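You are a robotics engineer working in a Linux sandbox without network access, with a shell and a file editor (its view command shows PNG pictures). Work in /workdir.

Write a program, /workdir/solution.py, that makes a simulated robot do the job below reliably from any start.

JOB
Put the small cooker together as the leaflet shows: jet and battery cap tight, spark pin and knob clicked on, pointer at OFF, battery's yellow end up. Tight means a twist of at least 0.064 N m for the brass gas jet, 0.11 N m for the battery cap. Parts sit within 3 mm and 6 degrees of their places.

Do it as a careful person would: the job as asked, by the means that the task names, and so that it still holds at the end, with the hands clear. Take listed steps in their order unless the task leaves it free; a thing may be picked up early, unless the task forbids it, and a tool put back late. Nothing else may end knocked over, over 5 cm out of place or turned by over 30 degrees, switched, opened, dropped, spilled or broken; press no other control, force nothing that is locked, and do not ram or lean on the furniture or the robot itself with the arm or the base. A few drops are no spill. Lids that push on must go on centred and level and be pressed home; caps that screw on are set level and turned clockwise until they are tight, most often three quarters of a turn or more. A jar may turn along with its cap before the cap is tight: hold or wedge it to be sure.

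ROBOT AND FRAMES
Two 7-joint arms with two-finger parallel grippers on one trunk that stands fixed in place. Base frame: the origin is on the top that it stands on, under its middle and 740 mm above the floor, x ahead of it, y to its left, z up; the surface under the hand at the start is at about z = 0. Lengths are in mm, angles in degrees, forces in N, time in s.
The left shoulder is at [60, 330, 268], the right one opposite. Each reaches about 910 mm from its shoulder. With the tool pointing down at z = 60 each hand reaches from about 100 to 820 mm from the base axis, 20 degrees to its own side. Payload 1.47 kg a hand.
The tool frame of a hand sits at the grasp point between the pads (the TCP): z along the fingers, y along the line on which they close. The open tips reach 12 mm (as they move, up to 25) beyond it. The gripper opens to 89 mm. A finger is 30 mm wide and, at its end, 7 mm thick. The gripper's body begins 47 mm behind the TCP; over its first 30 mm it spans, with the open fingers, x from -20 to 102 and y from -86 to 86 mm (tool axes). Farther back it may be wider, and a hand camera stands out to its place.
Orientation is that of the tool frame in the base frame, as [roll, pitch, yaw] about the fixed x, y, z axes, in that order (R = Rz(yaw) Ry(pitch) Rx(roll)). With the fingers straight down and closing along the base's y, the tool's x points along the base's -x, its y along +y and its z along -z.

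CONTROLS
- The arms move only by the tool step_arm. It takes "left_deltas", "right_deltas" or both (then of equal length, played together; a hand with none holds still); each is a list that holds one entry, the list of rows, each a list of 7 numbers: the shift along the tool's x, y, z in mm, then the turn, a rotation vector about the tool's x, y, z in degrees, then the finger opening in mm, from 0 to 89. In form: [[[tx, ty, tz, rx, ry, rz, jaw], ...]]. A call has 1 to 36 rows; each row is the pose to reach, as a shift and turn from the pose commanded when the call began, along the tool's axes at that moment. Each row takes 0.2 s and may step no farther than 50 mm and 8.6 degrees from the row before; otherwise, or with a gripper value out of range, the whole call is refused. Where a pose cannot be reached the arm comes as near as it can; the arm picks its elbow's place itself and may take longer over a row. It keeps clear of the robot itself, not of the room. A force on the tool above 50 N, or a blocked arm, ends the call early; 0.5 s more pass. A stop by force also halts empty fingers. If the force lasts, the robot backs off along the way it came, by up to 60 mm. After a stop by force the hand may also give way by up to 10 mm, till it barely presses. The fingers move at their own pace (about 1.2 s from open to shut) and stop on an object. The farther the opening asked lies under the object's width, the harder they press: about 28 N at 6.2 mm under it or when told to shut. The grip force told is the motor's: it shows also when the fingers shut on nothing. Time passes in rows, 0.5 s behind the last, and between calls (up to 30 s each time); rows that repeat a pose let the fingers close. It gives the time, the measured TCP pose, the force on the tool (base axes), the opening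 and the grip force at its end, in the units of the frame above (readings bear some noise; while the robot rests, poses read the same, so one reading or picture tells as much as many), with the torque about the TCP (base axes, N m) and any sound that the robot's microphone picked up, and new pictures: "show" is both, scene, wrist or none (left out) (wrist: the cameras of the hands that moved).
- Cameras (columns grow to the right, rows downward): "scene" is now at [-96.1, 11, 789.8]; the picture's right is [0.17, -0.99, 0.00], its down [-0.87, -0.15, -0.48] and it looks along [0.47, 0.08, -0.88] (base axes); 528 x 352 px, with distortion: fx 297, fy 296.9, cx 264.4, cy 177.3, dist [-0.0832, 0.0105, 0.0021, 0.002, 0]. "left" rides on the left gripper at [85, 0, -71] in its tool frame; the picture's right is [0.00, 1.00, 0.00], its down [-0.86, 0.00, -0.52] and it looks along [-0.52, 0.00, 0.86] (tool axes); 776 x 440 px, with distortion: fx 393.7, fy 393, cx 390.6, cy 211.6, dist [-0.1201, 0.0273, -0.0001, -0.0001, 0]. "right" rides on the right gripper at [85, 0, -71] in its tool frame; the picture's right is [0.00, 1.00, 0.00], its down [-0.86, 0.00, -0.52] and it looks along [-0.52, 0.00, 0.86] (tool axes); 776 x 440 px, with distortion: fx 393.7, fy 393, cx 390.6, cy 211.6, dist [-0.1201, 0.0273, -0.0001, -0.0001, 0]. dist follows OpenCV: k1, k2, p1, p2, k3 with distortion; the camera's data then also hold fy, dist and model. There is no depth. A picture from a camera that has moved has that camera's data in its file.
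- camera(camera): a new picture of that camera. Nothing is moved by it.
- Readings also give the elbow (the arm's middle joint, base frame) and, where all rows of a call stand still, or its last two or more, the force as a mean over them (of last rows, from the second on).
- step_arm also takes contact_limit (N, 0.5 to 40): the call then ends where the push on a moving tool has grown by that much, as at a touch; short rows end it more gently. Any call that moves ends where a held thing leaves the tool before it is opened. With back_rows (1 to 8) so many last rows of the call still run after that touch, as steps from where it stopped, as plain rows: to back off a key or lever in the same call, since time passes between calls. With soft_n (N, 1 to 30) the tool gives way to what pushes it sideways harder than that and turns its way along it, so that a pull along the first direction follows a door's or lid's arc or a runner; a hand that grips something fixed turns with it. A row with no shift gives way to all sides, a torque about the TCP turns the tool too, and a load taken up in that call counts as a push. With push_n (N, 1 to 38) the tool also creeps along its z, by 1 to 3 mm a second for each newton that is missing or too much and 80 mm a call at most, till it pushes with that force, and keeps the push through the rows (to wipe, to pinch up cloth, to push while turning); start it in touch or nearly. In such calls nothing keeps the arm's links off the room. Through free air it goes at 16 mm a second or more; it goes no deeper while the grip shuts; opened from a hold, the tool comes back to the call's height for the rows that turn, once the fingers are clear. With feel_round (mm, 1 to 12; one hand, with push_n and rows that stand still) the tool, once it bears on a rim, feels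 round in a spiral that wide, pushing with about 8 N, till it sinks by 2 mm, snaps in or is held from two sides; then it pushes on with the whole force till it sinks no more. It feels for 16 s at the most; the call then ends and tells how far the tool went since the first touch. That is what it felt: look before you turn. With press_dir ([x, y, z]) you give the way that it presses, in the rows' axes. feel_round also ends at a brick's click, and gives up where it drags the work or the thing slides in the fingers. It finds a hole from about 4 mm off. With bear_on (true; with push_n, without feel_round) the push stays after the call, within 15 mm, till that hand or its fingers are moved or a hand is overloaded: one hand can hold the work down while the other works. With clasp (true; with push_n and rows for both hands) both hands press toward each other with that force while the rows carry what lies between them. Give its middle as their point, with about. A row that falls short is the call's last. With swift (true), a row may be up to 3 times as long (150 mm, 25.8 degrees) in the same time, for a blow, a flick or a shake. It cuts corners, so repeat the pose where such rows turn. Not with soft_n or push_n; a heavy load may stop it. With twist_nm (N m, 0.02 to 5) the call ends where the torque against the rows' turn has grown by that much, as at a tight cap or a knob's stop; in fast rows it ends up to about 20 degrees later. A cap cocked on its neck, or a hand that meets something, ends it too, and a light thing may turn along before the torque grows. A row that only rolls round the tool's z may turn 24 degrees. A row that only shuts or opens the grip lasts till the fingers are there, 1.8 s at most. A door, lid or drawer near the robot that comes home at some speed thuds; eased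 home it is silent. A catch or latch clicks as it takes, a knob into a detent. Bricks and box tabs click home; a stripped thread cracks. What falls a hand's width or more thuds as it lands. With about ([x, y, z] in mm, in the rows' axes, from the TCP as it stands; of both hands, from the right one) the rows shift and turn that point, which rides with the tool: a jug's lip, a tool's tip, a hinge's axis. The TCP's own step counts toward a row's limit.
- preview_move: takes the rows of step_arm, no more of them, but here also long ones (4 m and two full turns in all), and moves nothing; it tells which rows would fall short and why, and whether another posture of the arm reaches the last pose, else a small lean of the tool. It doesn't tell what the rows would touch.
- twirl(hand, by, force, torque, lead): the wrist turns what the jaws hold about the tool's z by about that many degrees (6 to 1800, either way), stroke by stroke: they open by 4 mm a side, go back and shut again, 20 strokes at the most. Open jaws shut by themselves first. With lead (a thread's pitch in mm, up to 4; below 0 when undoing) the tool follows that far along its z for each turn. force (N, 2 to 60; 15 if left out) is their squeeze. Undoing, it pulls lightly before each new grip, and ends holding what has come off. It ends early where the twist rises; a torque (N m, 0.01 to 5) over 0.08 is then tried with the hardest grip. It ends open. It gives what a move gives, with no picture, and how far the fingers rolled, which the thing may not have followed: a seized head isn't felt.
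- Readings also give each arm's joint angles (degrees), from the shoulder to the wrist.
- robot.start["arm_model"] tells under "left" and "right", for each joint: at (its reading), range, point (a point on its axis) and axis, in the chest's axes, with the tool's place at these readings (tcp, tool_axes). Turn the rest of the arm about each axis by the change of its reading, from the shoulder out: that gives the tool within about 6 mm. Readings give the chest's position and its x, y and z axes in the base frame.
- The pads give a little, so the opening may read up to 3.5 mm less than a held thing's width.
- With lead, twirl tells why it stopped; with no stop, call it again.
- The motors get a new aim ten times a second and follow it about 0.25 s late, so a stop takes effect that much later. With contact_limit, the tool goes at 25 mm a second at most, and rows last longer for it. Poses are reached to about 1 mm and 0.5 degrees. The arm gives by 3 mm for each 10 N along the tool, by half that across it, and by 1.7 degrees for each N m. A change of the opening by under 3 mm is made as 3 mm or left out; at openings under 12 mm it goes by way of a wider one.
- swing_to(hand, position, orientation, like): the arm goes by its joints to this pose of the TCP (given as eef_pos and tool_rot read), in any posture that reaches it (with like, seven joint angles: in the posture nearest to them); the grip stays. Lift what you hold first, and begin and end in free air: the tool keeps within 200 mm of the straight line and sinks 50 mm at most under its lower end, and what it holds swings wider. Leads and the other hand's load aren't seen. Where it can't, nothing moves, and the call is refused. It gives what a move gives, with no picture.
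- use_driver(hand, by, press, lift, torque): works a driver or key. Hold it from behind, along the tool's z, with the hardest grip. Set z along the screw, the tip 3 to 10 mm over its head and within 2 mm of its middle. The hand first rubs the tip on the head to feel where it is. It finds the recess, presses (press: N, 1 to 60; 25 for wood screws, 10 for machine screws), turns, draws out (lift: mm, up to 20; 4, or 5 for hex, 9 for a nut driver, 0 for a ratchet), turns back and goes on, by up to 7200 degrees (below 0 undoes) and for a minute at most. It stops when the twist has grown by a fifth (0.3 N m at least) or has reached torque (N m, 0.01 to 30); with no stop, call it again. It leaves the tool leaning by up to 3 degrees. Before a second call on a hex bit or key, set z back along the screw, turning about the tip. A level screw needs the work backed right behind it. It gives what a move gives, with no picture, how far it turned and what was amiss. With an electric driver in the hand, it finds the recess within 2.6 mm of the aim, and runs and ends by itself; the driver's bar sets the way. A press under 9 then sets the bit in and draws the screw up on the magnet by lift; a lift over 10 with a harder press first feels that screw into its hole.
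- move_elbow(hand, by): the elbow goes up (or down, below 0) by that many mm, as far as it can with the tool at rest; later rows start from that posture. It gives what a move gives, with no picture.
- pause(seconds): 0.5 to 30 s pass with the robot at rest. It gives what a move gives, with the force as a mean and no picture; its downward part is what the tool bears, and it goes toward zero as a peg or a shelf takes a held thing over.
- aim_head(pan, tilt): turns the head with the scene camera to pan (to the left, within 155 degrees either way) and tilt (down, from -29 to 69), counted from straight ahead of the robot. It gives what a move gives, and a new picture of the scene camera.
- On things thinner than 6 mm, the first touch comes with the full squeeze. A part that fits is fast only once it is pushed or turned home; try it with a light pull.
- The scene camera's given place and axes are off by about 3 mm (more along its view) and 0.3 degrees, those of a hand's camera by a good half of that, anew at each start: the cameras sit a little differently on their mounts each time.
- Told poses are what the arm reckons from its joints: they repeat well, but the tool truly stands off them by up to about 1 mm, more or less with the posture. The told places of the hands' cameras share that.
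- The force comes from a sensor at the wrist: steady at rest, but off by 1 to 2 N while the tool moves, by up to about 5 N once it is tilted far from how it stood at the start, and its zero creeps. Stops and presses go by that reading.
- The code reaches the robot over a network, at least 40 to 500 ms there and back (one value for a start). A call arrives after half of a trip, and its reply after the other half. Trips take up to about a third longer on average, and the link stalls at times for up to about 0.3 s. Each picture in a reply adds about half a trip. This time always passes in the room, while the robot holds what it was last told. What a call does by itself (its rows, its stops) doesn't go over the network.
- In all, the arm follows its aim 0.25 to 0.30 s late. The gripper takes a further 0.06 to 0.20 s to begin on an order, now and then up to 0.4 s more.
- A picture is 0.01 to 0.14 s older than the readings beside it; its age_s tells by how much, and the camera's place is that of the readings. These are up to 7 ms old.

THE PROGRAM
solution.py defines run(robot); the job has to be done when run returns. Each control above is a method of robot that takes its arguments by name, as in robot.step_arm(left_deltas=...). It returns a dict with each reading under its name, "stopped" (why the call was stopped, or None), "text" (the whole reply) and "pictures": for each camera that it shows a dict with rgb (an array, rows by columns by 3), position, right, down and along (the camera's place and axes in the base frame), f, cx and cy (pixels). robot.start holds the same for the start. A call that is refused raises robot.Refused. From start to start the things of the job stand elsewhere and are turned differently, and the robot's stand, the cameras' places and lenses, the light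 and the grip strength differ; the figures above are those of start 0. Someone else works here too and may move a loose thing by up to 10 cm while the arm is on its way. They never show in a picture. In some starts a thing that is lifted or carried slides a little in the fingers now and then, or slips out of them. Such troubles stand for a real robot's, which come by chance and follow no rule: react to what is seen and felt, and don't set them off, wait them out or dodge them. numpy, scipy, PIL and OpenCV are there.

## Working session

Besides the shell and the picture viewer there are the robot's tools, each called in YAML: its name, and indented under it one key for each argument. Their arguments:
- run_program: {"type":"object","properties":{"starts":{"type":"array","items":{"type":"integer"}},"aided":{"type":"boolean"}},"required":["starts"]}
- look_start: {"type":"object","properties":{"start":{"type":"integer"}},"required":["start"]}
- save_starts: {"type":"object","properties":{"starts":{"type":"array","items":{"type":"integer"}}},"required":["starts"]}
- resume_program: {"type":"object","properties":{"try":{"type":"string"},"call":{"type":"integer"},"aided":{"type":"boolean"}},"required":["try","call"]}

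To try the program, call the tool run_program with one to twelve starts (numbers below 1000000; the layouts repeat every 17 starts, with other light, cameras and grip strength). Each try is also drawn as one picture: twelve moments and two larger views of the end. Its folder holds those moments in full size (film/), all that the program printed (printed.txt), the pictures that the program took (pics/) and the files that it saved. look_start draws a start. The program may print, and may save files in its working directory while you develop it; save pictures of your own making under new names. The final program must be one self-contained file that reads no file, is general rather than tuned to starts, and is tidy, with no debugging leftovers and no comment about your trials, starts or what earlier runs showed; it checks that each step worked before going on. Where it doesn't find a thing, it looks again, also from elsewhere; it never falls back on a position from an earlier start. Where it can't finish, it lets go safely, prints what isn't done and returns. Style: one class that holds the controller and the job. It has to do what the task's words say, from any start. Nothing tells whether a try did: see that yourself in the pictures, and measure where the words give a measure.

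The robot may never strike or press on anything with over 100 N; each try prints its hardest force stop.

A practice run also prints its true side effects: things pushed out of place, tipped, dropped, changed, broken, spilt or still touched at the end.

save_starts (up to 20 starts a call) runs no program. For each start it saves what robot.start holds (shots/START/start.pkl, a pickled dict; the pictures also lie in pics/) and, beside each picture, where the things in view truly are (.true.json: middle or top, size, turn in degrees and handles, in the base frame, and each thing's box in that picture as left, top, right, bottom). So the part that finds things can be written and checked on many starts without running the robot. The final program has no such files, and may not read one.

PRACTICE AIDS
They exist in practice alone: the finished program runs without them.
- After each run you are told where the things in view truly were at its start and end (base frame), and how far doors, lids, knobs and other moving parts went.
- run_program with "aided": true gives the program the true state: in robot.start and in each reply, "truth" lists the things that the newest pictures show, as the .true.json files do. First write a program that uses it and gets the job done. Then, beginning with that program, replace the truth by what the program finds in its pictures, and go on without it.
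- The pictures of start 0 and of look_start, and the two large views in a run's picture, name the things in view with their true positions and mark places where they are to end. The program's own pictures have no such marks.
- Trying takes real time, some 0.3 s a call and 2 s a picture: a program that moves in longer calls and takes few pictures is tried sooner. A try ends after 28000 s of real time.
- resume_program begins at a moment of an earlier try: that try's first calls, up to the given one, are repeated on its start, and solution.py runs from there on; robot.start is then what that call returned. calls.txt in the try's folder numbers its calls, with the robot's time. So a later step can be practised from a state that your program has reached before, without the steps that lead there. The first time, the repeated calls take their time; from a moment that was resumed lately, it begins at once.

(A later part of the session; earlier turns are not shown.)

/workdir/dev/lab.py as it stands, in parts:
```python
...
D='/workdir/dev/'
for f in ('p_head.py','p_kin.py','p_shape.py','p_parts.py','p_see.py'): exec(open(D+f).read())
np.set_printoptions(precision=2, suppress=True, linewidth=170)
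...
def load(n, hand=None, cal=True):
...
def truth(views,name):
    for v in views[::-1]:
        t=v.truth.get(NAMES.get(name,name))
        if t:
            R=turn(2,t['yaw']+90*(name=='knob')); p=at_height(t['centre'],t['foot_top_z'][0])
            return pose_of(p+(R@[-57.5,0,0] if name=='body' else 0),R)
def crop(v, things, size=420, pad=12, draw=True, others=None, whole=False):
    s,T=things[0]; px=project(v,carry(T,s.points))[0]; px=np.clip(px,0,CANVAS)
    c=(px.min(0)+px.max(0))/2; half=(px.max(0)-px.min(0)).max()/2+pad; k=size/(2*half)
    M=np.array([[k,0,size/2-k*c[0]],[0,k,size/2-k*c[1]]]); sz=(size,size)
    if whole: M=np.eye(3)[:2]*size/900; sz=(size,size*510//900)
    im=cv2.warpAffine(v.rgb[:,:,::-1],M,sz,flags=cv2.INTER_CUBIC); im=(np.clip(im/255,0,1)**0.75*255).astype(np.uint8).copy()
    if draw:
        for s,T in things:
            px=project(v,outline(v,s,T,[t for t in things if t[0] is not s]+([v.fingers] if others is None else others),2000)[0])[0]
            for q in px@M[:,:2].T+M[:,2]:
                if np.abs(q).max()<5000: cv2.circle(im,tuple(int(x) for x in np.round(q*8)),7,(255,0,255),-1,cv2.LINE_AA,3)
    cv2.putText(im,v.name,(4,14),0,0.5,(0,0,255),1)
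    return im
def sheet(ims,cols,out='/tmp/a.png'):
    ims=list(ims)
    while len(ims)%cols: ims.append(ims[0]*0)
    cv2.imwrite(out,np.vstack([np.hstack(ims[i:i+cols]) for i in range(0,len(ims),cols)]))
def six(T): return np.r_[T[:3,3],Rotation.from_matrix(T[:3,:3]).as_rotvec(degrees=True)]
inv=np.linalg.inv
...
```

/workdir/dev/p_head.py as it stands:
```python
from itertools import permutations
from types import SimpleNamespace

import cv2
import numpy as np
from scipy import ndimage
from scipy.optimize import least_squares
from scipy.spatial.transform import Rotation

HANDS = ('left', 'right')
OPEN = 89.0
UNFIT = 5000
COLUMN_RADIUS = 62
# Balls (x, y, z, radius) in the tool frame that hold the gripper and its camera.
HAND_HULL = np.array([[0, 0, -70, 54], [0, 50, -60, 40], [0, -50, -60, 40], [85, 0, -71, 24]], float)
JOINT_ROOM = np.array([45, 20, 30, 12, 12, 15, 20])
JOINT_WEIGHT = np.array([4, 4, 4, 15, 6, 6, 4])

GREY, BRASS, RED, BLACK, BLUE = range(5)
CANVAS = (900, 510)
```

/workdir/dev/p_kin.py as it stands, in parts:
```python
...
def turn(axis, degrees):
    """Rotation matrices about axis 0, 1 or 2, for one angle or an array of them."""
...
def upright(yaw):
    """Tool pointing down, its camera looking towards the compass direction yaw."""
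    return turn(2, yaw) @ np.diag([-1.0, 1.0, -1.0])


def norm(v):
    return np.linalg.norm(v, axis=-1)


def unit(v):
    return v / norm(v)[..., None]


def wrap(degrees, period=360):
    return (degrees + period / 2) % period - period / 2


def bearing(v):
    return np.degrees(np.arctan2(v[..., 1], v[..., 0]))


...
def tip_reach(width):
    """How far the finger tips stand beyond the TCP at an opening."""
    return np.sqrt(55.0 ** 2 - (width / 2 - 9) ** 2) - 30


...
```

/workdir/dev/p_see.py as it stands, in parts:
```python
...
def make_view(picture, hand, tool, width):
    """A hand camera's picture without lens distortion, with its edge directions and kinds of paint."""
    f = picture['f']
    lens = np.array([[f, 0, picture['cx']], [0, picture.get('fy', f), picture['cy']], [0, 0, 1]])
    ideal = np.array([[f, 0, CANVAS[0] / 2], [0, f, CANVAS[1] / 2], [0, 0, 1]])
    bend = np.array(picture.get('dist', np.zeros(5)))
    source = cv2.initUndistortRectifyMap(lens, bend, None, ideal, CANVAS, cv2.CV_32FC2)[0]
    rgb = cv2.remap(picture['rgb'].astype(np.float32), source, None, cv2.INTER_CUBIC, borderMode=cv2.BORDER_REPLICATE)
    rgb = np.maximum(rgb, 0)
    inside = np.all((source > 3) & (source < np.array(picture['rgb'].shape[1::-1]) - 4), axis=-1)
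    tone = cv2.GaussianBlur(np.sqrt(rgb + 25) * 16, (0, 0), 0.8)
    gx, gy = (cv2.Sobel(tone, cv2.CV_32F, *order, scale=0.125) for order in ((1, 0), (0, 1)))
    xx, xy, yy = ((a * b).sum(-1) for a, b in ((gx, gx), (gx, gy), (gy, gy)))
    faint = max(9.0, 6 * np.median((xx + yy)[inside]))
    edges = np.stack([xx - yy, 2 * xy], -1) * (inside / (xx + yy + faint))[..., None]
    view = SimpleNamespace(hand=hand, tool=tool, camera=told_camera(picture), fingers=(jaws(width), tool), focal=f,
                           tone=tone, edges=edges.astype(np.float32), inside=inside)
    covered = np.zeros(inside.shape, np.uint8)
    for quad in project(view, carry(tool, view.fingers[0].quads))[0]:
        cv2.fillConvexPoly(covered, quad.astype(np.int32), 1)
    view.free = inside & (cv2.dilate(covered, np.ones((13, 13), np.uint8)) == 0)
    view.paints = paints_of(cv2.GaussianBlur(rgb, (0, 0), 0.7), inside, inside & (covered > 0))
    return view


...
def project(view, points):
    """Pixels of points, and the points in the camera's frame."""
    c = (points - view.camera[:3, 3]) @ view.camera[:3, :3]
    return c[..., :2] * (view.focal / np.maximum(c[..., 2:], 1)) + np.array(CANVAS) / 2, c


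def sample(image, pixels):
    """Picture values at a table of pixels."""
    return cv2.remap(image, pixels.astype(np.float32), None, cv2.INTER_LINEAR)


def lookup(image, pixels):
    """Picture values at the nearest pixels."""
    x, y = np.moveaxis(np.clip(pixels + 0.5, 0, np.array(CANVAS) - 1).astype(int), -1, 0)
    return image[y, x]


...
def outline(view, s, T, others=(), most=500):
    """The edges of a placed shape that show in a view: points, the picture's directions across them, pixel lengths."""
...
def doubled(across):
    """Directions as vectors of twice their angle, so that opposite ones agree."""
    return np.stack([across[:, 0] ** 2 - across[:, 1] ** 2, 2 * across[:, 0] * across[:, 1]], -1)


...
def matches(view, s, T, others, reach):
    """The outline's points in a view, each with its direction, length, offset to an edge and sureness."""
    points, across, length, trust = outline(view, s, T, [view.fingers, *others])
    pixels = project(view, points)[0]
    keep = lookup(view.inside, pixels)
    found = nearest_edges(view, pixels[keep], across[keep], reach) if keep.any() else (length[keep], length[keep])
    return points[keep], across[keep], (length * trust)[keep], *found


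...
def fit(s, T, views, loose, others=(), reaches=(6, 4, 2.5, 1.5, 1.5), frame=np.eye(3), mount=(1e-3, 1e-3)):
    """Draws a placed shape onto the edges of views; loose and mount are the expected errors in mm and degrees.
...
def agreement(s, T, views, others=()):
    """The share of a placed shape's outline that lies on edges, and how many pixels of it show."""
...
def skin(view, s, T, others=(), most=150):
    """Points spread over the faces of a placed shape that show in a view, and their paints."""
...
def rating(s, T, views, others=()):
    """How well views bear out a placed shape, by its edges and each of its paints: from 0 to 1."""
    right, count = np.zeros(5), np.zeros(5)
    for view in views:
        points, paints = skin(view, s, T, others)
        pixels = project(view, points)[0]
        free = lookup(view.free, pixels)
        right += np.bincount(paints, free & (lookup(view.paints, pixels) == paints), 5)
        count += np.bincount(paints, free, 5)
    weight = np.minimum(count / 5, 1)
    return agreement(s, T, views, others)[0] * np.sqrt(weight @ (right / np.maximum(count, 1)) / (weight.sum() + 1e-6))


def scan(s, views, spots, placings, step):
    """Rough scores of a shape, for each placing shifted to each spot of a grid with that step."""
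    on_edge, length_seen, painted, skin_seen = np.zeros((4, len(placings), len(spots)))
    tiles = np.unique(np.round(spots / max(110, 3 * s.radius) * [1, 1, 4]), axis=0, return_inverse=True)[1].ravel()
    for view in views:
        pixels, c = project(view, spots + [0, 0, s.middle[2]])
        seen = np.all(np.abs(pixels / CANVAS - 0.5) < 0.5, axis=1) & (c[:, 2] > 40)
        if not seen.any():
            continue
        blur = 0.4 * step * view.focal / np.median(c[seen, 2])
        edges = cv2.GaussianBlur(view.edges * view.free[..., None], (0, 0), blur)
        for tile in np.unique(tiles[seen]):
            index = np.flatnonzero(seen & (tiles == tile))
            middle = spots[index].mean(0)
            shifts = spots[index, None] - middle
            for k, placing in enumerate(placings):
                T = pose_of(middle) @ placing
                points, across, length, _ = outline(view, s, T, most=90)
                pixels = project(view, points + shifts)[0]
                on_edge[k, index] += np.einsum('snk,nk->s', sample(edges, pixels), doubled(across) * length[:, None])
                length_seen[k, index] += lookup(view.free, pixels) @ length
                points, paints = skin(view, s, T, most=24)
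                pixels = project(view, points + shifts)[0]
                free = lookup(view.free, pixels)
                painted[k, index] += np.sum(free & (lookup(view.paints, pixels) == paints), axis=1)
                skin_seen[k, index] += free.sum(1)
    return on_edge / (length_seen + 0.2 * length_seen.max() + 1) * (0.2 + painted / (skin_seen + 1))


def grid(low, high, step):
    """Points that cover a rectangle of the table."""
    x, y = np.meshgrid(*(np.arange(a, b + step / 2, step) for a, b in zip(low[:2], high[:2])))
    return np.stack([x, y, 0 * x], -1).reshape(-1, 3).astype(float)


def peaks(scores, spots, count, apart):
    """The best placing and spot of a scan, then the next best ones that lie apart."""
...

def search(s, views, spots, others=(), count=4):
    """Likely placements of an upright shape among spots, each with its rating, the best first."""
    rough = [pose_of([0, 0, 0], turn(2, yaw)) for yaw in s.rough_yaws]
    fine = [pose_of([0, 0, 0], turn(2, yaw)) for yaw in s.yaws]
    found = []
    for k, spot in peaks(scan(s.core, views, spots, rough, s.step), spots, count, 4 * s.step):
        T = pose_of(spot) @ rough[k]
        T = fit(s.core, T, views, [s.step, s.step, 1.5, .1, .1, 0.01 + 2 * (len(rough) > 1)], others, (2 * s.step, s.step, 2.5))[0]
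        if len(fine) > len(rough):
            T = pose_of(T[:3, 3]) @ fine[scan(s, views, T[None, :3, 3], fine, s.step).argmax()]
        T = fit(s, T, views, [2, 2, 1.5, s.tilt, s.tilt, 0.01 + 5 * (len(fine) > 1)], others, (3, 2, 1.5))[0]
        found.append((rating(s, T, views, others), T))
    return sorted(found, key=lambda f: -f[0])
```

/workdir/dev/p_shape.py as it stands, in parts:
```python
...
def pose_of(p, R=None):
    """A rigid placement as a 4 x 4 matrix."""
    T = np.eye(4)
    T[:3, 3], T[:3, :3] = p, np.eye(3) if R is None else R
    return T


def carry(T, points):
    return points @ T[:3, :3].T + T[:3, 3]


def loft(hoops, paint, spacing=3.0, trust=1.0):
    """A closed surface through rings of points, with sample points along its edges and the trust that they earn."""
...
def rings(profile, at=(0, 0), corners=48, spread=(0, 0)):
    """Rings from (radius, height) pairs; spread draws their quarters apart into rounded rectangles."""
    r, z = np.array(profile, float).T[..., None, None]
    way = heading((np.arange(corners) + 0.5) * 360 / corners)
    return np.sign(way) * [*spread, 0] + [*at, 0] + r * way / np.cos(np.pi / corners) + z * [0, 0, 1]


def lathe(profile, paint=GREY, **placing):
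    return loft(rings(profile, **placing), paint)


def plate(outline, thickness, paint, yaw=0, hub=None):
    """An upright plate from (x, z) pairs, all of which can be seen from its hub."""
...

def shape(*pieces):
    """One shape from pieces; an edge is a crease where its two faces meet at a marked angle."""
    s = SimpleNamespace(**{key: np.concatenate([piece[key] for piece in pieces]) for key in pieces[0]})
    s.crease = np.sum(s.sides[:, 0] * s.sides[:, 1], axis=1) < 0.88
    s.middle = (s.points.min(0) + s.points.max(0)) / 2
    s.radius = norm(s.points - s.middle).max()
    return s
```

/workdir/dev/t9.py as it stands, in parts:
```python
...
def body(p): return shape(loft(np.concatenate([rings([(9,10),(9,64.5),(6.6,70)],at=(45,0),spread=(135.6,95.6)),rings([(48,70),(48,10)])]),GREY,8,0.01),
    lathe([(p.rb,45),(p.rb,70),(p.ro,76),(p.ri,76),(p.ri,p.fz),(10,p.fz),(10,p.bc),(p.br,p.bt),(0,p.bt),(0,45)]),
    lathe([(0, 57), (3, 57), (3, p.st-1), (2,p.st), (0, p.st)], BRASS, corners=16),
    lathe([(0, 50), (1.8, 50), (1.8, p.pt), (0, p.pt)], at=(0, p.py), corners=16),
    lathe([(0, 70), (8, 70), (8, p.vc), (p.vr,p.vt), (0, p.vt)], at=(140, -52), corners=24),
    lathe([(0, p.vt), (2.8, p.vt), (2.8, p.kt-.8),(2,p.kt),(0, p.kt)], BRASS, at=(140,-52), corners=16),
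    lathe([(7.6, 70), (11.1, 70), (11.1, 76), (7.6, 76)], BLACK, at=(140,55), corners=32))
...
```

View /tmp/a.png

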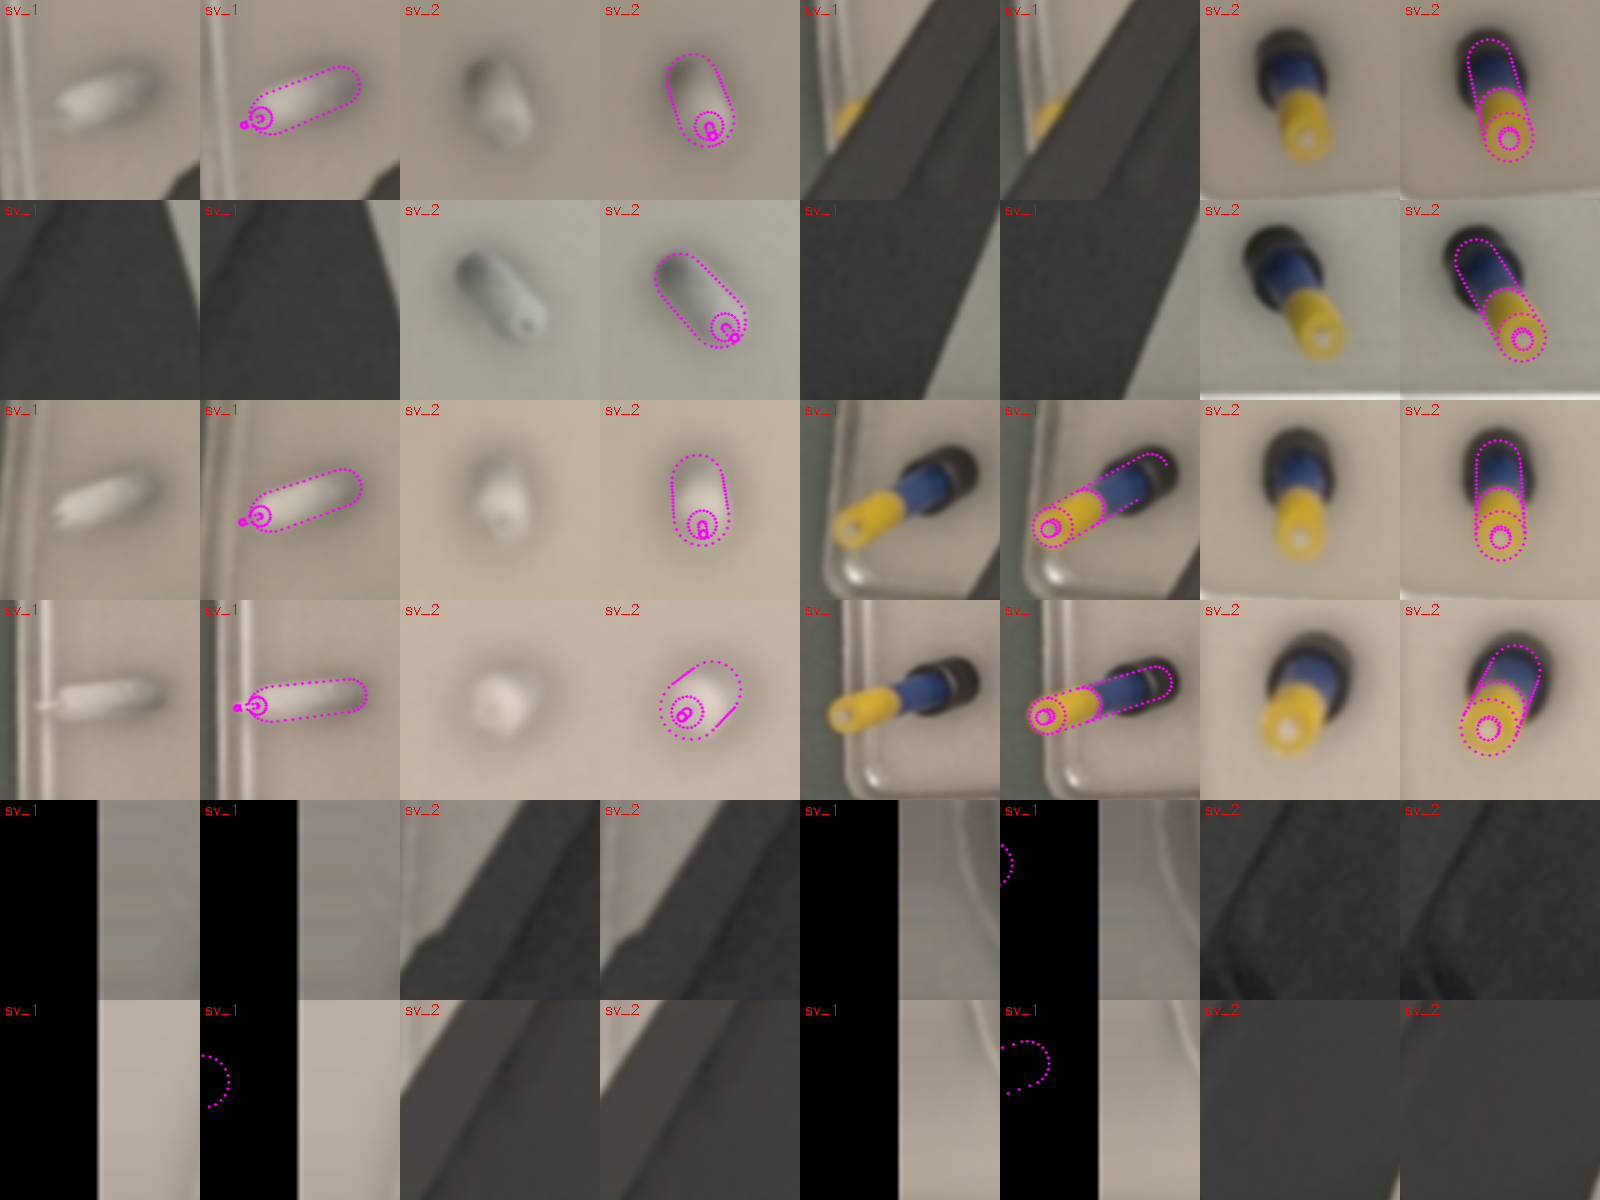

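```bash
cd /workdir; grep -h -i "strokes" runs/0{14,15,16,17,18,19,20,21,22}_start0/printed.txt | cut -c1-420 | head -12; grep -h -i -E "pull" runs/0{14,15,16,17,18,19,20,21,22}_start0/printed.txt | cut -c1-200 | head; cd dev; cat > t16.py <<'EOF'
from lab import *
import json
for st in range(17):
    th={}
    for c in ('scene','left','right'):
        for t in json.load(open('/workdir/shots/%d/pics/000_%s.true.json'%(st,c)))['things']: th[t['name']]=t
    tr=th.get('fittings tray'); out='%2d'%st
    if tr:
        R=turn(2,tr['yaw']); 
        for n in ('knob collar','battery cap','flame knob','brass gas jet','drip ring'):
            if n in th:
                p=(np.array(th[n]['centre'])-tr['centre'])@R; out+=' %s %s'%(n.split()[-1],np.round(np.array([123.7,148.7])-np.abs(p[:2])-th[n]['size'][0]/2).astype(int))
        cs=np.array([[a*125,b*150,0] for a in(1,-1) for b in (1,-1)])@R.T+tr['centre']; out+=' ymin %d xmax %d'%(cs[:,1].min(),cs[:,0].max())
    if 'brass flame ring' in th: out+=' tilt %s'%th['brass flame ring']['tilt']
    print(out)
EOF
python3 t16.py
```

```text
twirl t 143.9 p [279.3, 140.0, 83.6] yaw 177.1 F [0.2, 0.3, 0.1] T [-0.05, 0.02, 0.01] w 23.9 0.1 {'fingers rolled': 360.0, 'strokes': 4}
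twirl t 179.6 p [279.0, 140.1, 82.0] yaw -172.0 F [-0.1, 0.0, 0.1] T [0.0, -0.03, 0.01] w 23.9 0.0 {'stopped': 'the twist at the wrist rose to the torque asked for', 'fingers rolled': 321.0, 'strokes': 5}
twirl t 543.8 p [340.3, 2.6, 108.4] yaw 179.6 F [-0.3, 0.0, 0.5] T [0.01, -0.07, 0.02] w 47.9 0.0 {'fingers rolled': 180.0, 'strokes': 3}
twirl t 562.9 p [340.0, 2.6, 107.4] yaw 179.6 F [0.0, -0.1, 0.4] T [0.02, -0.01, 0.02] w 47.9 0.0 {'fingers rolled': 180.0, 'strokes': 3}
twirl t 581.7 p [340.0, 2.8, 106.2] yaw 179.5 F [-0.2, 0.0, 0.3] T [0.01, -0.05, 0.01] w 47.9 0.1 {'fingers rolled': 180.0, 'strokes': 3}
twirl t 608.8 p [339.7, 2.6, 105.7] yaw -132.3 F [0.0, 0.2, 0.5] T [-0.02, -0.01, 0.02] w 47.5 0.1 {'stopped': 'the twist at the wrist rose to the torque asked for', 'fingers rolled': 141.0, 'strokes': 4}
pull t 431.7 p [233.3, -1.8, 132.2] yaw 3.1 F [1.4, 1.2, 2.7] T [0.02, -0.07, 0.02] w 12.2 27.4 
pull t 487.7 p [232.8, -2.7, 119.2] yaw 3.0 F [-2.1, -3.5, 8.0] T [-0.09, -0.02, 0.05] w 12.2 27.5 
pull t 437.8 p [234.7, -2.1, 121.0] yaw 2.9 F [-3.0, -5.8, 15.4] T [-0.15, 0.2, 0.05] w 12.2 27.6 
pull t 439.1 p [234.7, -2.2, 121.0] yaw 2.9 F [-1.9, -3.7, 10.9] T [-0.1, 0.17, 0.04] w 12.2 27.8 
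pull t 440.6 p [234.7, -2.2, 121.0] yaw 2.8 F [-0.7, -1.5, 6.3] T [-0.04, 0.14, 0.04] w 12.2 27.7 
pull t 441.9 p [234.7, -2.2, 121.1] yaw 2.8 F [0.5, 0.5, 1.1] T [0.0, 0.1, 0.05] w 12.2 27.9 
pull t 443.4 p [234.7, -2.2, 121.1] yaw 2.8 F [1.7, 2.5, -4.0] T [0.04, 0.1, 0.06] w 12.2 28.0 
pull t 444.7 p [234.7, -2.2, 121.1] yaw 2.8 F [2.8, 4.8, -8.7] T [0.08, 0.06, 0.05] w 12.2 27.8 
 0 collar [1 3] cap [23 28] knob [95 45] jet [ 32 101] ring [24 24] ymin -420 xmax 492 tilt 2
 1 collar [16 41] cap [23 27] knob [95 44] ring [25 24] ymin -324 xmax 437 tilt 2
 2 collar [21  2] cap [22 27] knob [98 15] jet [ 31 101] ring [24 24] ymin -415 xmax 503 tilt 0
 3 collar [26 38] cap [21 29] knob [94 45] jet [ 31 102] ring [23 24] ymin -591 xmax 489 tilt 7
 4 collar [24 59] cap [22 27] knob [95 45] jet [ 31 101] ring [24 24] ymin -365 xmax 503 tilt 0
 5 collar [15 16] cap [22 27] knob [72 46] jet [ 31 101] ring [23 24] ymin -352 xmax 495 tilt 0
 6 collar [32 12] cap [22 27] knob [93 60] jet [ 31 101] ring [24 24] ymin -265 xmax 503 tilt 0
 7 collar [17  5] cap [22 28] knob [102  44] ring [23 25] ymin -380 xmax 507 tilt 0
 8 collar [25 38] knob [99 75] jet [ 32 101] ring [24 24] ymin -438 xmax 430 tilt 2
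 9 collar [32 22] cap [22 28] knob [92 55] ring [23 23] ymin -299 xmax 501 tilt 0
10 tilt 0
11 tilt 4
12 collar [18  2] cap [22 27] knob [95 45] jet [ 31 101] ring [24 24] ymin -365 xmax 453 tilt 0
13 collar [ 9 39] cap [23 26] knob [95 44] jet [ 31 100] ring [14 20] ymin -581 xmax 496 tilt 0
14 collar [31 59] cap [22 28] knob [84  8] ring [23 24] ymin -282 xmax 503 tilt 0
15 collar [26 38] cap [22 28] knob [98 16] jet [ 31 102] ring [24 23] ymin -408 xmax 518 tilt 0
16 ring [23 23] ymin -465 xmax 502 tilt 0
```

```bash
cd /workdir/dev; mkdir -p old; cp p_*.py old/; python3 - <<'EOF'
s=open('p_shape.py').read()
s=s[:s.index('def shape(')]+'''def shape(*pieces, period=0):
    """One shape from pieces. Unless it is round, period is the turn after which it looks the same."""
    s = SimpleNamespace(**{key: np.concatenate([piece[key] for piece in pieces]) for key in pieces[0]})
    s.crease = np.sum(s.sides[:, 0] * s.sides[:, 1], axis=1) < 0.88
    s.middle = (s.points.min(0) + s.points.max(0)) / 2
    s.radius, s.height = norm(s.points - s.middle).max(), s.points[:, 2].max()
    s.period, s.step = period, np.clip(s.radius / 22, 2.5, 9)
    s.yaws = np.arange(0, period or 1, 75 * s.step / s.radius)
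    s.core = shape(pieces[0]) if period and len(pieces) > 1 else s
    return s
'''
s=s.replace('''def carry(T, points):''','''def spun(yaw):
    return pose_of([0, 0, 0], turn(2, yaw))


def raised(T, by):
    return pose_of([0, 0, by]) @ T


def tilt_of(T):
    return np.degrees(np.arccos(np.clip(T[2, 2], -1, 1)))


def carry(T, points):''')
open('p_shape.py','w').write(s)
EOF
cat > p_head.py <<'EOF'
from itertools import permutations
from types import SimpleNamespace

import cv2
import numpy as np
from numpy.linalg import inv
from scipy.spatial.transform import Rotation

HANDS = ('left', 'right')
OPEN = 89.0
UNFIT = 5000
COLUMN_RADIUS = 62
# Balls (x, y, z, radius) in the tool frame that hold the gripper and its camera.
HAND_HULL = np.array([[0, 0, -70, 54], [0, 50, -60, 40], [0, -50, -60, 40], [85, 0, -71, 24]], float)
JOINT_ROOM = np.array([45, 20, 30, 12, 12, 15, 20])
JOINT_WEIGHT = np.array([4, 4, 4, 15, 6, 6, 4])

GREY, BRASS, RED, BLACK, BLUE = range(5)
CANVAS = (900, 510)

# Heights of a tray's floor, of the cooker's deck, and of a part's foot while it is carried.
TRAY_FLOOR, DECK, CARRY = 4, 70, 140
# Where a camera looks straight down from (x, y, z): the first round, then the rounds for what is still missing.
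SURVEYS = (
    [(x, y, 420) for y, row in ((480, (220, 400)), (190, (400, 230)), (-380, (230, 400)), (-90, (400, 230))) for x in row],
    [(x, y, 290) for y in (620, 420, 220, 20, -180, -360, -540) for x in (250, 420)])


EOF
cat > p_parts.py <<'EOF'


def jaws(width):
    """Both fingers and their links at an opening, in the tool frame."""
    tip = tip_reach(width)
    cuts = ((0, 0, 0), (0, 15, 7.5), (17, 15, 8.5), (17.5, 15, 13), (38, 15, 17), (50, 17, 27), (66, 17, 42), (66, 0, 0))
    return shape(*(loft([[(x, side * (width / 2 + y), tip - back) for x, y in ((-a, 0), (a, 0), (a, b), (-a, b))]
                         for back, a, b in cuts], BLACK, 50) for side in (1, -1)))


def hand_gap(tool, shut, opened, points):
    """How far the hand stays from points while it comes down to a pose and works between two openings."""
    x, y, z = carry(inv(tool), points).T
    tip, half = tip_reach(shut), opened / 2
    boxes = ((-15, 15, shut / 2, half + 8, tip), (-15, 15, shut / 2, half + 17, tip - 17),
             (-17, 17, shut / 2, half + 42, tip - 38), (-45, 105, -86, 86, -47))
    return min(np.max([back - x, x - front, inner - np.abs(y), np.abs(y) - outer, z - end], axis=0).min()
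               for back, front, inner, outer, end in boxes)


# ---------------------------------------------------------------- the cooker

# The body's frame has its origin under the middle of the well; OFF lies towards its y from the valve.
POST, VALVE, NECK = (0, 37.2), (140, -52), (140, 55)
CASE = rings([(9, 10), (9, 64.5), (6.6, DECK)], at=(45, 0), spread=(135.6, 95.6))
WELL_PIECES = (
    lathe([(47.8, 45), (47.8, 70), (46.4, 76), (44.8, 76), (44.8, 49.9), (10.1, 49.9), (9, 56.2), (0, 56.2), (0, 45)]),
    lathe([(0, 56.2), (3, 56.2), (3, 63.5), (2, 64.5), (0, 64.5)], BRASS, corners=16),
    lathe([(0, 50), (1.8, 50), (1.8, 61), (0, 61)], at=POST, corners=16))
VALVE_PIECES = (
    lathe([(0, 70), (8, 70), (8, 76.5), (6.4, 78), (0, 78)], at=VALVE, corners=24),
    lathe([(0, 78), (2.8, 78), (2.8, 89.2), (2, 90), (0, 90)], BRASS, at=VALVE, corners=16))
NECK_PIECE = lathe([(7.6, 70), (11.1, 70), (11.1, 76), (7.6, 76)], BLACK, at=NECK, corners=32)
CASE_PIECE = loft(np.concatenate([CASE, rings([(47.8, DECK), (47.8, 10)])]), GREY, 6, 0.03)
TRAY = shape(loft(rings([(15, 0), (15, 13.7), (14, 13.7), (14, TRAY_FLOOR)], corners=16, spread=(109.7, 134.7)), GREY, 4), period=180)
PRONG = [(72.3, 10), (82.5, 10), (82.5, 49.8), (34.3, 49.8), (34.3, 41.9), (72.3, 33.7)]
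SOCKETS = {'well': shape(*WELL_PIECES), 'valve': shape(*VALVE_PIECES), 'neck': shape(NECK_PIECE)}

# All things, standing on their feet, in the order in which they are looked for.
SHAPES = {
    'body': shape(*WELL_PIECES, *VALVE_PIECES, NECK_PIECE, CASE_PIECE, period=360),
    'tray': TRAY,
    'other tray': TRAY,
    'pot stand': shape(
        lathe([(71.9, 0), (79.7, 0), (79.7, 10), (71.9, 10)], BLACK, corners=72),
        *(plate(PRONG, 4.5, BLACK, yaw, (76, 45)) for yaw in (45, 135, 225, 315)), period=90),
    'drip ring': shape(
        lathe([(48.8, 0), (70, 0), (70, 11.7), (68.5, 11.7), (68.5, 1.6), (50.6, 1.6), (50.6, 11.7), (48.8, 11.7)], corners=72)),
    'collar': shape(lathe([(8.6, 0), (26, 0), (26, 8), (8.6, 8.3)], RED)),
    'flame ring': shape(
        lathe([(10.8, 0), (23, 0), (23, 7), (28.9, 7), (28.9, 14.5), (27.9, 16.5), (26, 18.2), (23, 19), (10.8, 19.3)], BRASS)),
    'burner cup': shape(
        lathe([(10.8, 0), (17, 0), (17, 29), (29.1, 29), (29.1, 41), (24.2, 41), (24.2, 34), (10.8, 34)])),
    'knob': shape(
        lathe([(0, 0), (19, 0), (19, 11), (0, 11)], BLACK),
        plate([(-18.1, 11), (18.1, 11), (18.1, 25), (-18.1, 25)], 12, BLACK),
        plate([(1.9, 26.5), (16.1, 26.5), (16.1, 27), (1.9, 27)], 3.1, GREY), period=360),
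    'battery cap': shape(lathe([(0, 0), (16.7, 0), (16.7, 19), (16, 23.4), (0, 25)], BLACK)),
    'crown': shape(
        lathe([(0, 0), (10, 0), (10, 7.5), (18.7, 7.5), (18.8, 14.5), (18.3, 15.8), (17, 16.7), (15, 17), (0, 17.2)], BLACK)),
    'battery': shape(
        lathe([(0, 0), (6.9, 0), (6.9, 33.6), (0, 33.6)], BLUE, corners=24),
        lathe([(0, 33.6), (6.9, 33.6), (6.9, 48.4), (0, 48.4)], BRASS, corners=24),
        lathe([(0, 48.4), (2.65, 48.4), (2.65, 50), (0, 50)], corners=16)),
    'jet': shape(
        lathe([(0, 0), (7.35, 0), (7.35, 12), (0, 12)], BRASS, corners=6),
        lathe([(0, 12), (6.75, 12), (6.75, 15), (3, 19), (0, 19)], BRASS, corners=24), period=60),
    'spark pin': shape(
        lathe([(0, 0), (5.95, 0), (5.95, 31), (5.3, 33), (3, 36), (1.8, 36.4), (0, 36.4)], corners=24),
        lathe([(0, 36.4), (0.8, 36.4), (0.8, 43), (0, 43)], corners=16)),
}
TRAYS = ('tray', 'other tray')
LOOKALIKES = (('knob', 'battery cap', 'crown'), ('battery', 'jet'))


def step(base, at, seated, entered, rim, width, tips, grips=((0, 0, 0),), play=9, yaw=0, period=15, click=0, lead=0, twist=0):
    """One step of the leaflet.

    The part goes onto base, at a point of the body. Its foot is at the height seated when it is home, under entered
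    once it has found its way, and at rim at most when it has missed. The fingers take it where it is width wide, their
    tips that far above its foot, and stand open by play around it; each grip is a yaw and an offset of the TCP in the
    frame of that yaw. It may sit at yaw and every period on. It is clicked on with a force, or screwed on to a twist."""
    holds = [inv(spun(way) @ pose_of([x, y, tips + tip_reach(width)], upright(0))) for way, x, y in grips]
    return SimpleNamespace(base=base, seat=pose_of([*at, seated], turn(2, yaw)), seated=seated, entered=entered, rim=rim,
                           width=width, opening=width + play, holds=holds, period=period, click=click, lead=lead, twist=twist)


STEPS = {
    'jet': step('well', (0, 0), 57, 62.5, 65, 14.7, 3, [(30, 0, 0)], lead=1, twist=0.1),
    'spark pin': step('well', POST, 50, 56, 62, 11.9, 11, [(0, -11.5, 0)], play=5.5, yaw=90, period=360, click=20),
    'burner cup': step('well', (0, 0), 50, 53, 77, 58, 29),
    'drip ring': step('well', (0, 0), 70, 73, 77, 4.5, 5, [(0, 0, 68), (0, 0, -68)]),
    'flame ring': step('burner cup', (0, 0), 84, 87.5, 92, 57.5, 10),
    'crown': step('flame ring', (0, 0), 96, 99, 104, 37.6, 9),
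    'collar': step('valve', VALVE, 70, 73.5, 91, 52, 2, [(0, x, 0) for x in (0, 7, -7)], play=8),
    'knob': step('valve', VALVE, 79.7, 85, 91, 12.1, 13, [(0, 0, 0), (180, 0, 0)], yaw=90, period=360, click=22),
    'battery': step('neck', NECK, 40, 50, 77, 13.9, 38),
    'battery cap': step('neck', NECK, 70, 75.2, 91, 32.5, 12, lead=2, twist=0.17),
    'pot stand': step('drip ring', (0, 0), 70, 75, 83, 4.6, 40, [(45, 45, 0), (45, -45, 0)], play=12, period=90),
}
EOF
python3 - <<'EOF'
s=open('/workdir/dev/p_see.py').read()
s=s.replace("fingers=(jaws(width), tool), focal=f,","covers=[(jaws(width), tool)], focal=f,").replace("view.fingers[0].quads","view.covers[0][0].quads").replace("[view.fingers, *others]","[*view.covers, *others]")
s=s.replace("points, paints = skin(view, s, T, others)","points, paints = skin(view, s, T, [*view.covers, *others])")
s=s[:s.index('def search(')]+'''def search(s, views, spots, step, others=(), count=4):
    """Likely placements of a standing shape among the spots of a grid, each with its rating, the best first."""
    rough, found = [spun(yaw) for yaw in s.core.yaws], []
    for k, spot in peaks(scan(s.core, views, spots, rough, step), spots, count, 4 * step):
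        T = refine(s.core, pose_of(spot) @ rough[k], views, others, step)
        if s.core is not s:
            fine = [spun(yaw) for yaw in s.yaws]
            T = pose_of(T[:3, 3]) @ fine[scan(s, views, T[None, :3, 3], fine, s.step).argmax()]
            T = refine(s, T, views, others, s.step)
        found.append((rating(s, T, views, others), T))
    return sorted(found, key=lambda f: -f[0])


def refine(s, T, views, others, off, rise=1.0, tilt=0.01):
    """Fits a shape that may be off by so many mm sideways and upwards, and by so many degrees of tilt."""
    reach = off * max(view.focal / norm(view.camera[:3, 3] - carry(T, s.middle)) for view in views)
    loose = [off, off, rise, tilt, tilt, np.degrees(off / s.radius) if s.period else 0.01]
    return fit(s, T, views, loose, others, np.maximum(1.5, reach * np.array([1.3, 0.8, 0.5, 0.25, 0])))[0]


def wipe(views, s, T):
    """Takes the edges of a placed shape out of views, so that nothing else is found on them."""
    for view in views:
        spared = np.ones(view.inside.shape, np.uint8)
        pixels, c = project(view, outline(view, s, T, most=1500)[0])
        for (x, y), depth in zip(np.clip(pixels, -99, 9999).astype(int), c[:, 2]):
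            cv2.circle(spared, (x, y), int(2 + 2.2 * view.focal / max(depth, 100)), 0, -1)
        view.edges = view.edges * spared[..., None]


def table_end(views, ys):
    """The first of these y at which a long edge runs along the table, or at which the views end."""
    line = np.stack(np.broadcast_arrays(np.arange(60.0, 460, 5), ys[:, None], 0), -1)
    good = seen = 0
    for view in views:
        pixels = project(view, line)[0]
        across = unit(project(view, line + [1, 0, 0])[0] - pixels)[..., ::-1] * [1, -1]
        free = lookup(view.free, pixels)
        good = good + np.sum(sample(view.edges, pixels) * doubled(across) * free[..., None], axis=(1, 2))
        seen = seen + free.sum(1)
    return ys[np.argmax(np.r_[((good > 0.3 * seen) | (seen < 20))[:-1], True])]
'''
s=s.replace("return np.stack([across[:, 0] ** 2 - across[:, 1] ** 2, 2 * across[:, 0] * across[:, 1]], -1)","return np.stack([across[..., 0] ** 2 - across[..., 1] ** 2, 2 * across[..., 0] * across[..., 1]], -1)")
s=s.replace("points, across, length, _ = outline(view, s, T, most=90)","points, across, length, _ = outline(view, s, T, most=70)")
open('/workdir/dev/p_see.py','w').write(s)
s=open('/workdir/dev/lab.py').read()
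s=s.replace("[v.fingers]","v.covers")
open('/workdir/dev/lab.py','w').write(s)
EOF
cat > t14.py <<'EOF'
from lab import *
S=SHAPES
for st in eval(sys.argv[1]):
    views=[load('024_start%d/sv_%d'%(st,k)) for k in range(4)]
    print('START',st); P={}
    for n,s in S.items():
        t=time.time(); spots=grid((0,-620),(540,700),s.core.step); spots[:,2]=0 if n in('body',)+TRAYS else 3
        f=search(s,views,spots,s.core.step,count=3)
        Tt=truth(views,n if n!='tray' else 'fittings tray')
        print('%-12s %.1fs'%(n,time.time()-t),' | '.join('%.2f %s'%(r,('OK %.1f yaw %.0f'%(norm((T-Tt)[:2,3]),wrap(bearing(T[:,0])-bearing(Tt[:,0]),s.period or 1e-9)) if Tt is not None and norm((T-Tt)[:2,3])<6 else np.round(T[:2,3]).astype(int))) for r,T in f))
        if f[0][0]>0.33: wipe(views,s,f[0][1]); P[n]=f[0][1]
    ys=np.concatenate([carry(P[n],S[n].points)[:,1] for n in P])
    print('ends',table_end(views,np.arange(ys.min()-25,-1000,-2)),table_end(views,np.arange(ys.max()+25,1000,2)),'things',ys.min(),ys.max())
EOF
python3 t14.py '(5,6,7,8,11,13)' | grep -E "START|pin|tray|ends|crown|cap|jet|body"
```

```text
START 5
body         2.8s 0.60 OK 0.5 yaw -0 | 0.60 OK 0.6 yaw -1 | 0.60 OK 0.4 yaw -0
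tray         7.8s 0.58 OK 1.0 yaw -0 | 0.33 [353 439] | 0.30 [ 422 -209]
other tray   7.8s 0.34 [308 440] | 0.33 [353 439] | 0.26 [477 439]
battery cap  1.8s 0.84 OK 0.9 yaw 0 | 0.41 [253 359] | 0.34 [255 354]
crown        1.5s 0.70 OK 1.0 yaw 0 | 0.38 [254 352] | 0.23 [42  0]
jet          1.5s 0.61 OK 1.0 yaw 8 | 0.18 [236 427] | 0.06 [263 442]
spark pin    1.7s 0.36 OK 2.5 yaw -0 | 0.24 [111 347] | 0.22 [115 336]
ends -528.4273600395585 797.2749440613356 things -351.4273600395585 582.2749440613356
START 6
body         2.8s 0.63 OK 0.3 yaw 0 | 0.63 OK 0.3 yaw 0 | 0.63 OK 0.3 yaw 0
tray         8.0s 0.61 OK 0.7 yaw -0 | 0.51 [352 491] | 0.32 [ 327 -165]
other tray   7.9s 0.51 [352 491] | 0.34 [327 464] | 0.29 [425 485]
battery cap  1.7s 0.81 OK 0.4 yaw -0 | 0.46 [254 408] | 0.31 [254 398]
crown        1.4s 0.74 OK 0.4 yaw 0 | 0.29 [40  0] | 0.28 [253 399]
jet          1.5s 0.58 OK 0.3 yaw -2 | 0.28 [ 312 -219] | 0.05 [264 492]
spark pin    1.7s 0.40 OK 0.7 yaw 0 | 0.25 [108 347] | 0.23 [ 26 375]
ends -476.7117700318078 846.6042444592401 things -265.7117700318078 615.6042444592401
START 7
body         2.8s 0.62 OK 0.8 yaw 0 | 0.62 OK 0.7 yaw 0 | 0.58 OK 0.8 yaw 0
tray         8.2s 0.66 OK 0.6 yaw 0 | 0.48 [357 386] | 0.32 [ 59 391]
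other tray   8.1s 0.48 [357 386] | 0.32 [ 59 391] | 0.29 [328 360]
battery cap  1.7s 0.89 OK 0.3 yaw 0 | 0.51 [252 307] | 0.18 [253 294]
crown        1.5s 0.85 OK 0.7 yaw -0 | 0.27 [253 301] | 0.21 [252 316]
jet          1.5s 0.64 OK 0.6 yaw -1 | 0.18 [236 376] | 0.06 [259 393]
spark pin    1.8s 0.35 OK 3.2 yaw 0 | 0.19 [108 347] | 0.19 [ 26 376]
ends -578.4321040972793 744.9718481591121 things -379.4321040972793 537.9718481591121
START 8
body         3.0s 0.69 OK 1.2 yaw -0 | 0.69 OK 1.2 yaw -0 | 0.69 OK 1.1 yaw -0
tray         8.6s 0.51 OK 0.6 yaw -0 | 0.48 [298 347] | 0.34 [ 252 -287]
other tray   6.9s 0.48 [298 347] | 0.36 [261 347] | 0.35 [ 25 418]
battery cap  1.7s 0.79 OK 0.4 yaw 0 | 0.43 [201 267] | 0.31 [201 257]
crown        1.4s 0.86 OK 0.5 yaw -0 | 0.43 [ 515 -160] | 0.21 [202 255]
jet          1.3s 0.63 OK 0.4 yaw -0 | 0.14 [186 354] | 0.12 [180 361]
spark pin    1.5s 0.47 [485 167] | 0.34 OK 4.5 yaw 0 | 0.34 [501  81]
ends -627.6695121699106 696.6254571954473 things -436.66951216991066 495.62545719544727
START 11
body         2.6s 0.66 OK 0.9 yaw 0 | 0.65 OK 0.9 yaw 0 | 0.65 OK 1.0 yaw 0
tray         7.6s 0.57 OK 2.7 yaw -0 | 0.50 [353 192] | 0.19 [477 192]
other tray   9.8s 0.50 [353 192] | 0.33 [421 192] | 0.19 [477 192]
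battery cap  2.2s 0.77 OK 1.1 yaw -0 | 0.43 [252 109] | 0.30 [255 102]
crown        1.8s 0.84 OK 0.5 yaw 0 | 0.31 [253 116] | 0.26 [254 101]
jet          1.8s 0.57 OK 0.6 yaw -6 | 0.41 [ 291 -535] | 0.08 [256 277]
spark pin    2.1s 0.24 [115 346] | 0.21 [ 21 367] | 0.21 [ 27 376]
ends -775.6821872458416 547.0094526988435 things -590.6821872458416 318.00945269884346
START 13
body         3.2s 0.67 OK 0.2 yaw 0 | 0.66 OK 0.2 yaw 0 | 0.66 OK 0.2 yaw 0
tray         10.4s 0.68 OK 1.4 yaw -0 | 0.60 [352 189] | 0.37 [468 189]
other tray   9.8s 0.60 [352 189] | 0.37 [468 189] | 0.36 [326 166]
battery cap  2.5s 0.78 OK 1.5 yaw -0 | 0.45 [251 108] | 0.39 [ 238 -526]
crown        1.6s 0.82 OK 0.8 yaw -0 | 0.32 [253 101] | 0.31 [251 115]
jet          1.7s 0.60 OK 1.2 yaw -1 | 0.16 [ 40 203] | 0.13 [ 72 206]
spark pin    2.1s 0.28 [ 21 368] | 0.24 [108 348] | 0.23 [ 26 376]
ends -777.3249665534361 546.132884509223 things -580.3249665534361 371.13288450922306
```

```bash
cd /workdir/dev; cat > t17.py <<'EOF'
from lab import *
ims=[]
for st,xy in ((5,(353,439)),(8,(298,347)),(13,(352,189))):
    views=[load('024_start%d/sv_%d'%(st,k)) for k in range(4)]
    s=TRAY; f=search(s,views,grid(np.array(xy)-9,np.array(xy)+9,9),9,count=1); T=f[0][1]; print(st,f[0][0],six(T),[np.round(agreement(s,T,[v]),2) for v in views])
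    for v in (views[0],views[3]): ims.append(crop(v,[(s,T)],520))
sheet(ims,3)
EOF
python3 t17.py
```

```text
5 0.40688637091145086 [353.29 440.59  -0.3    0.    -0.    90.28] [array([   0.89, 1781.14]), array([   0.53, 1331.07]), array([0., 0.]), array([   0.81, 2536.2 ])]
8 0.5177817085138332 [298.6  347.32   0.77   0.    -0.    90.36] [array([   0.88, 2592.42]), array([   0.66, 1585.29]), array([0., 0.]), array([   0.95, 2657.94])]
13 0.5939358298079592 [351.98 189.44   0.91  -0.01  -0.01  90.06] [array([   0.69, 1821.97]), array([   0.9 , 2605.14]), array([   0.57, 1052.58]), array([   0.89, 2662.48])]
```

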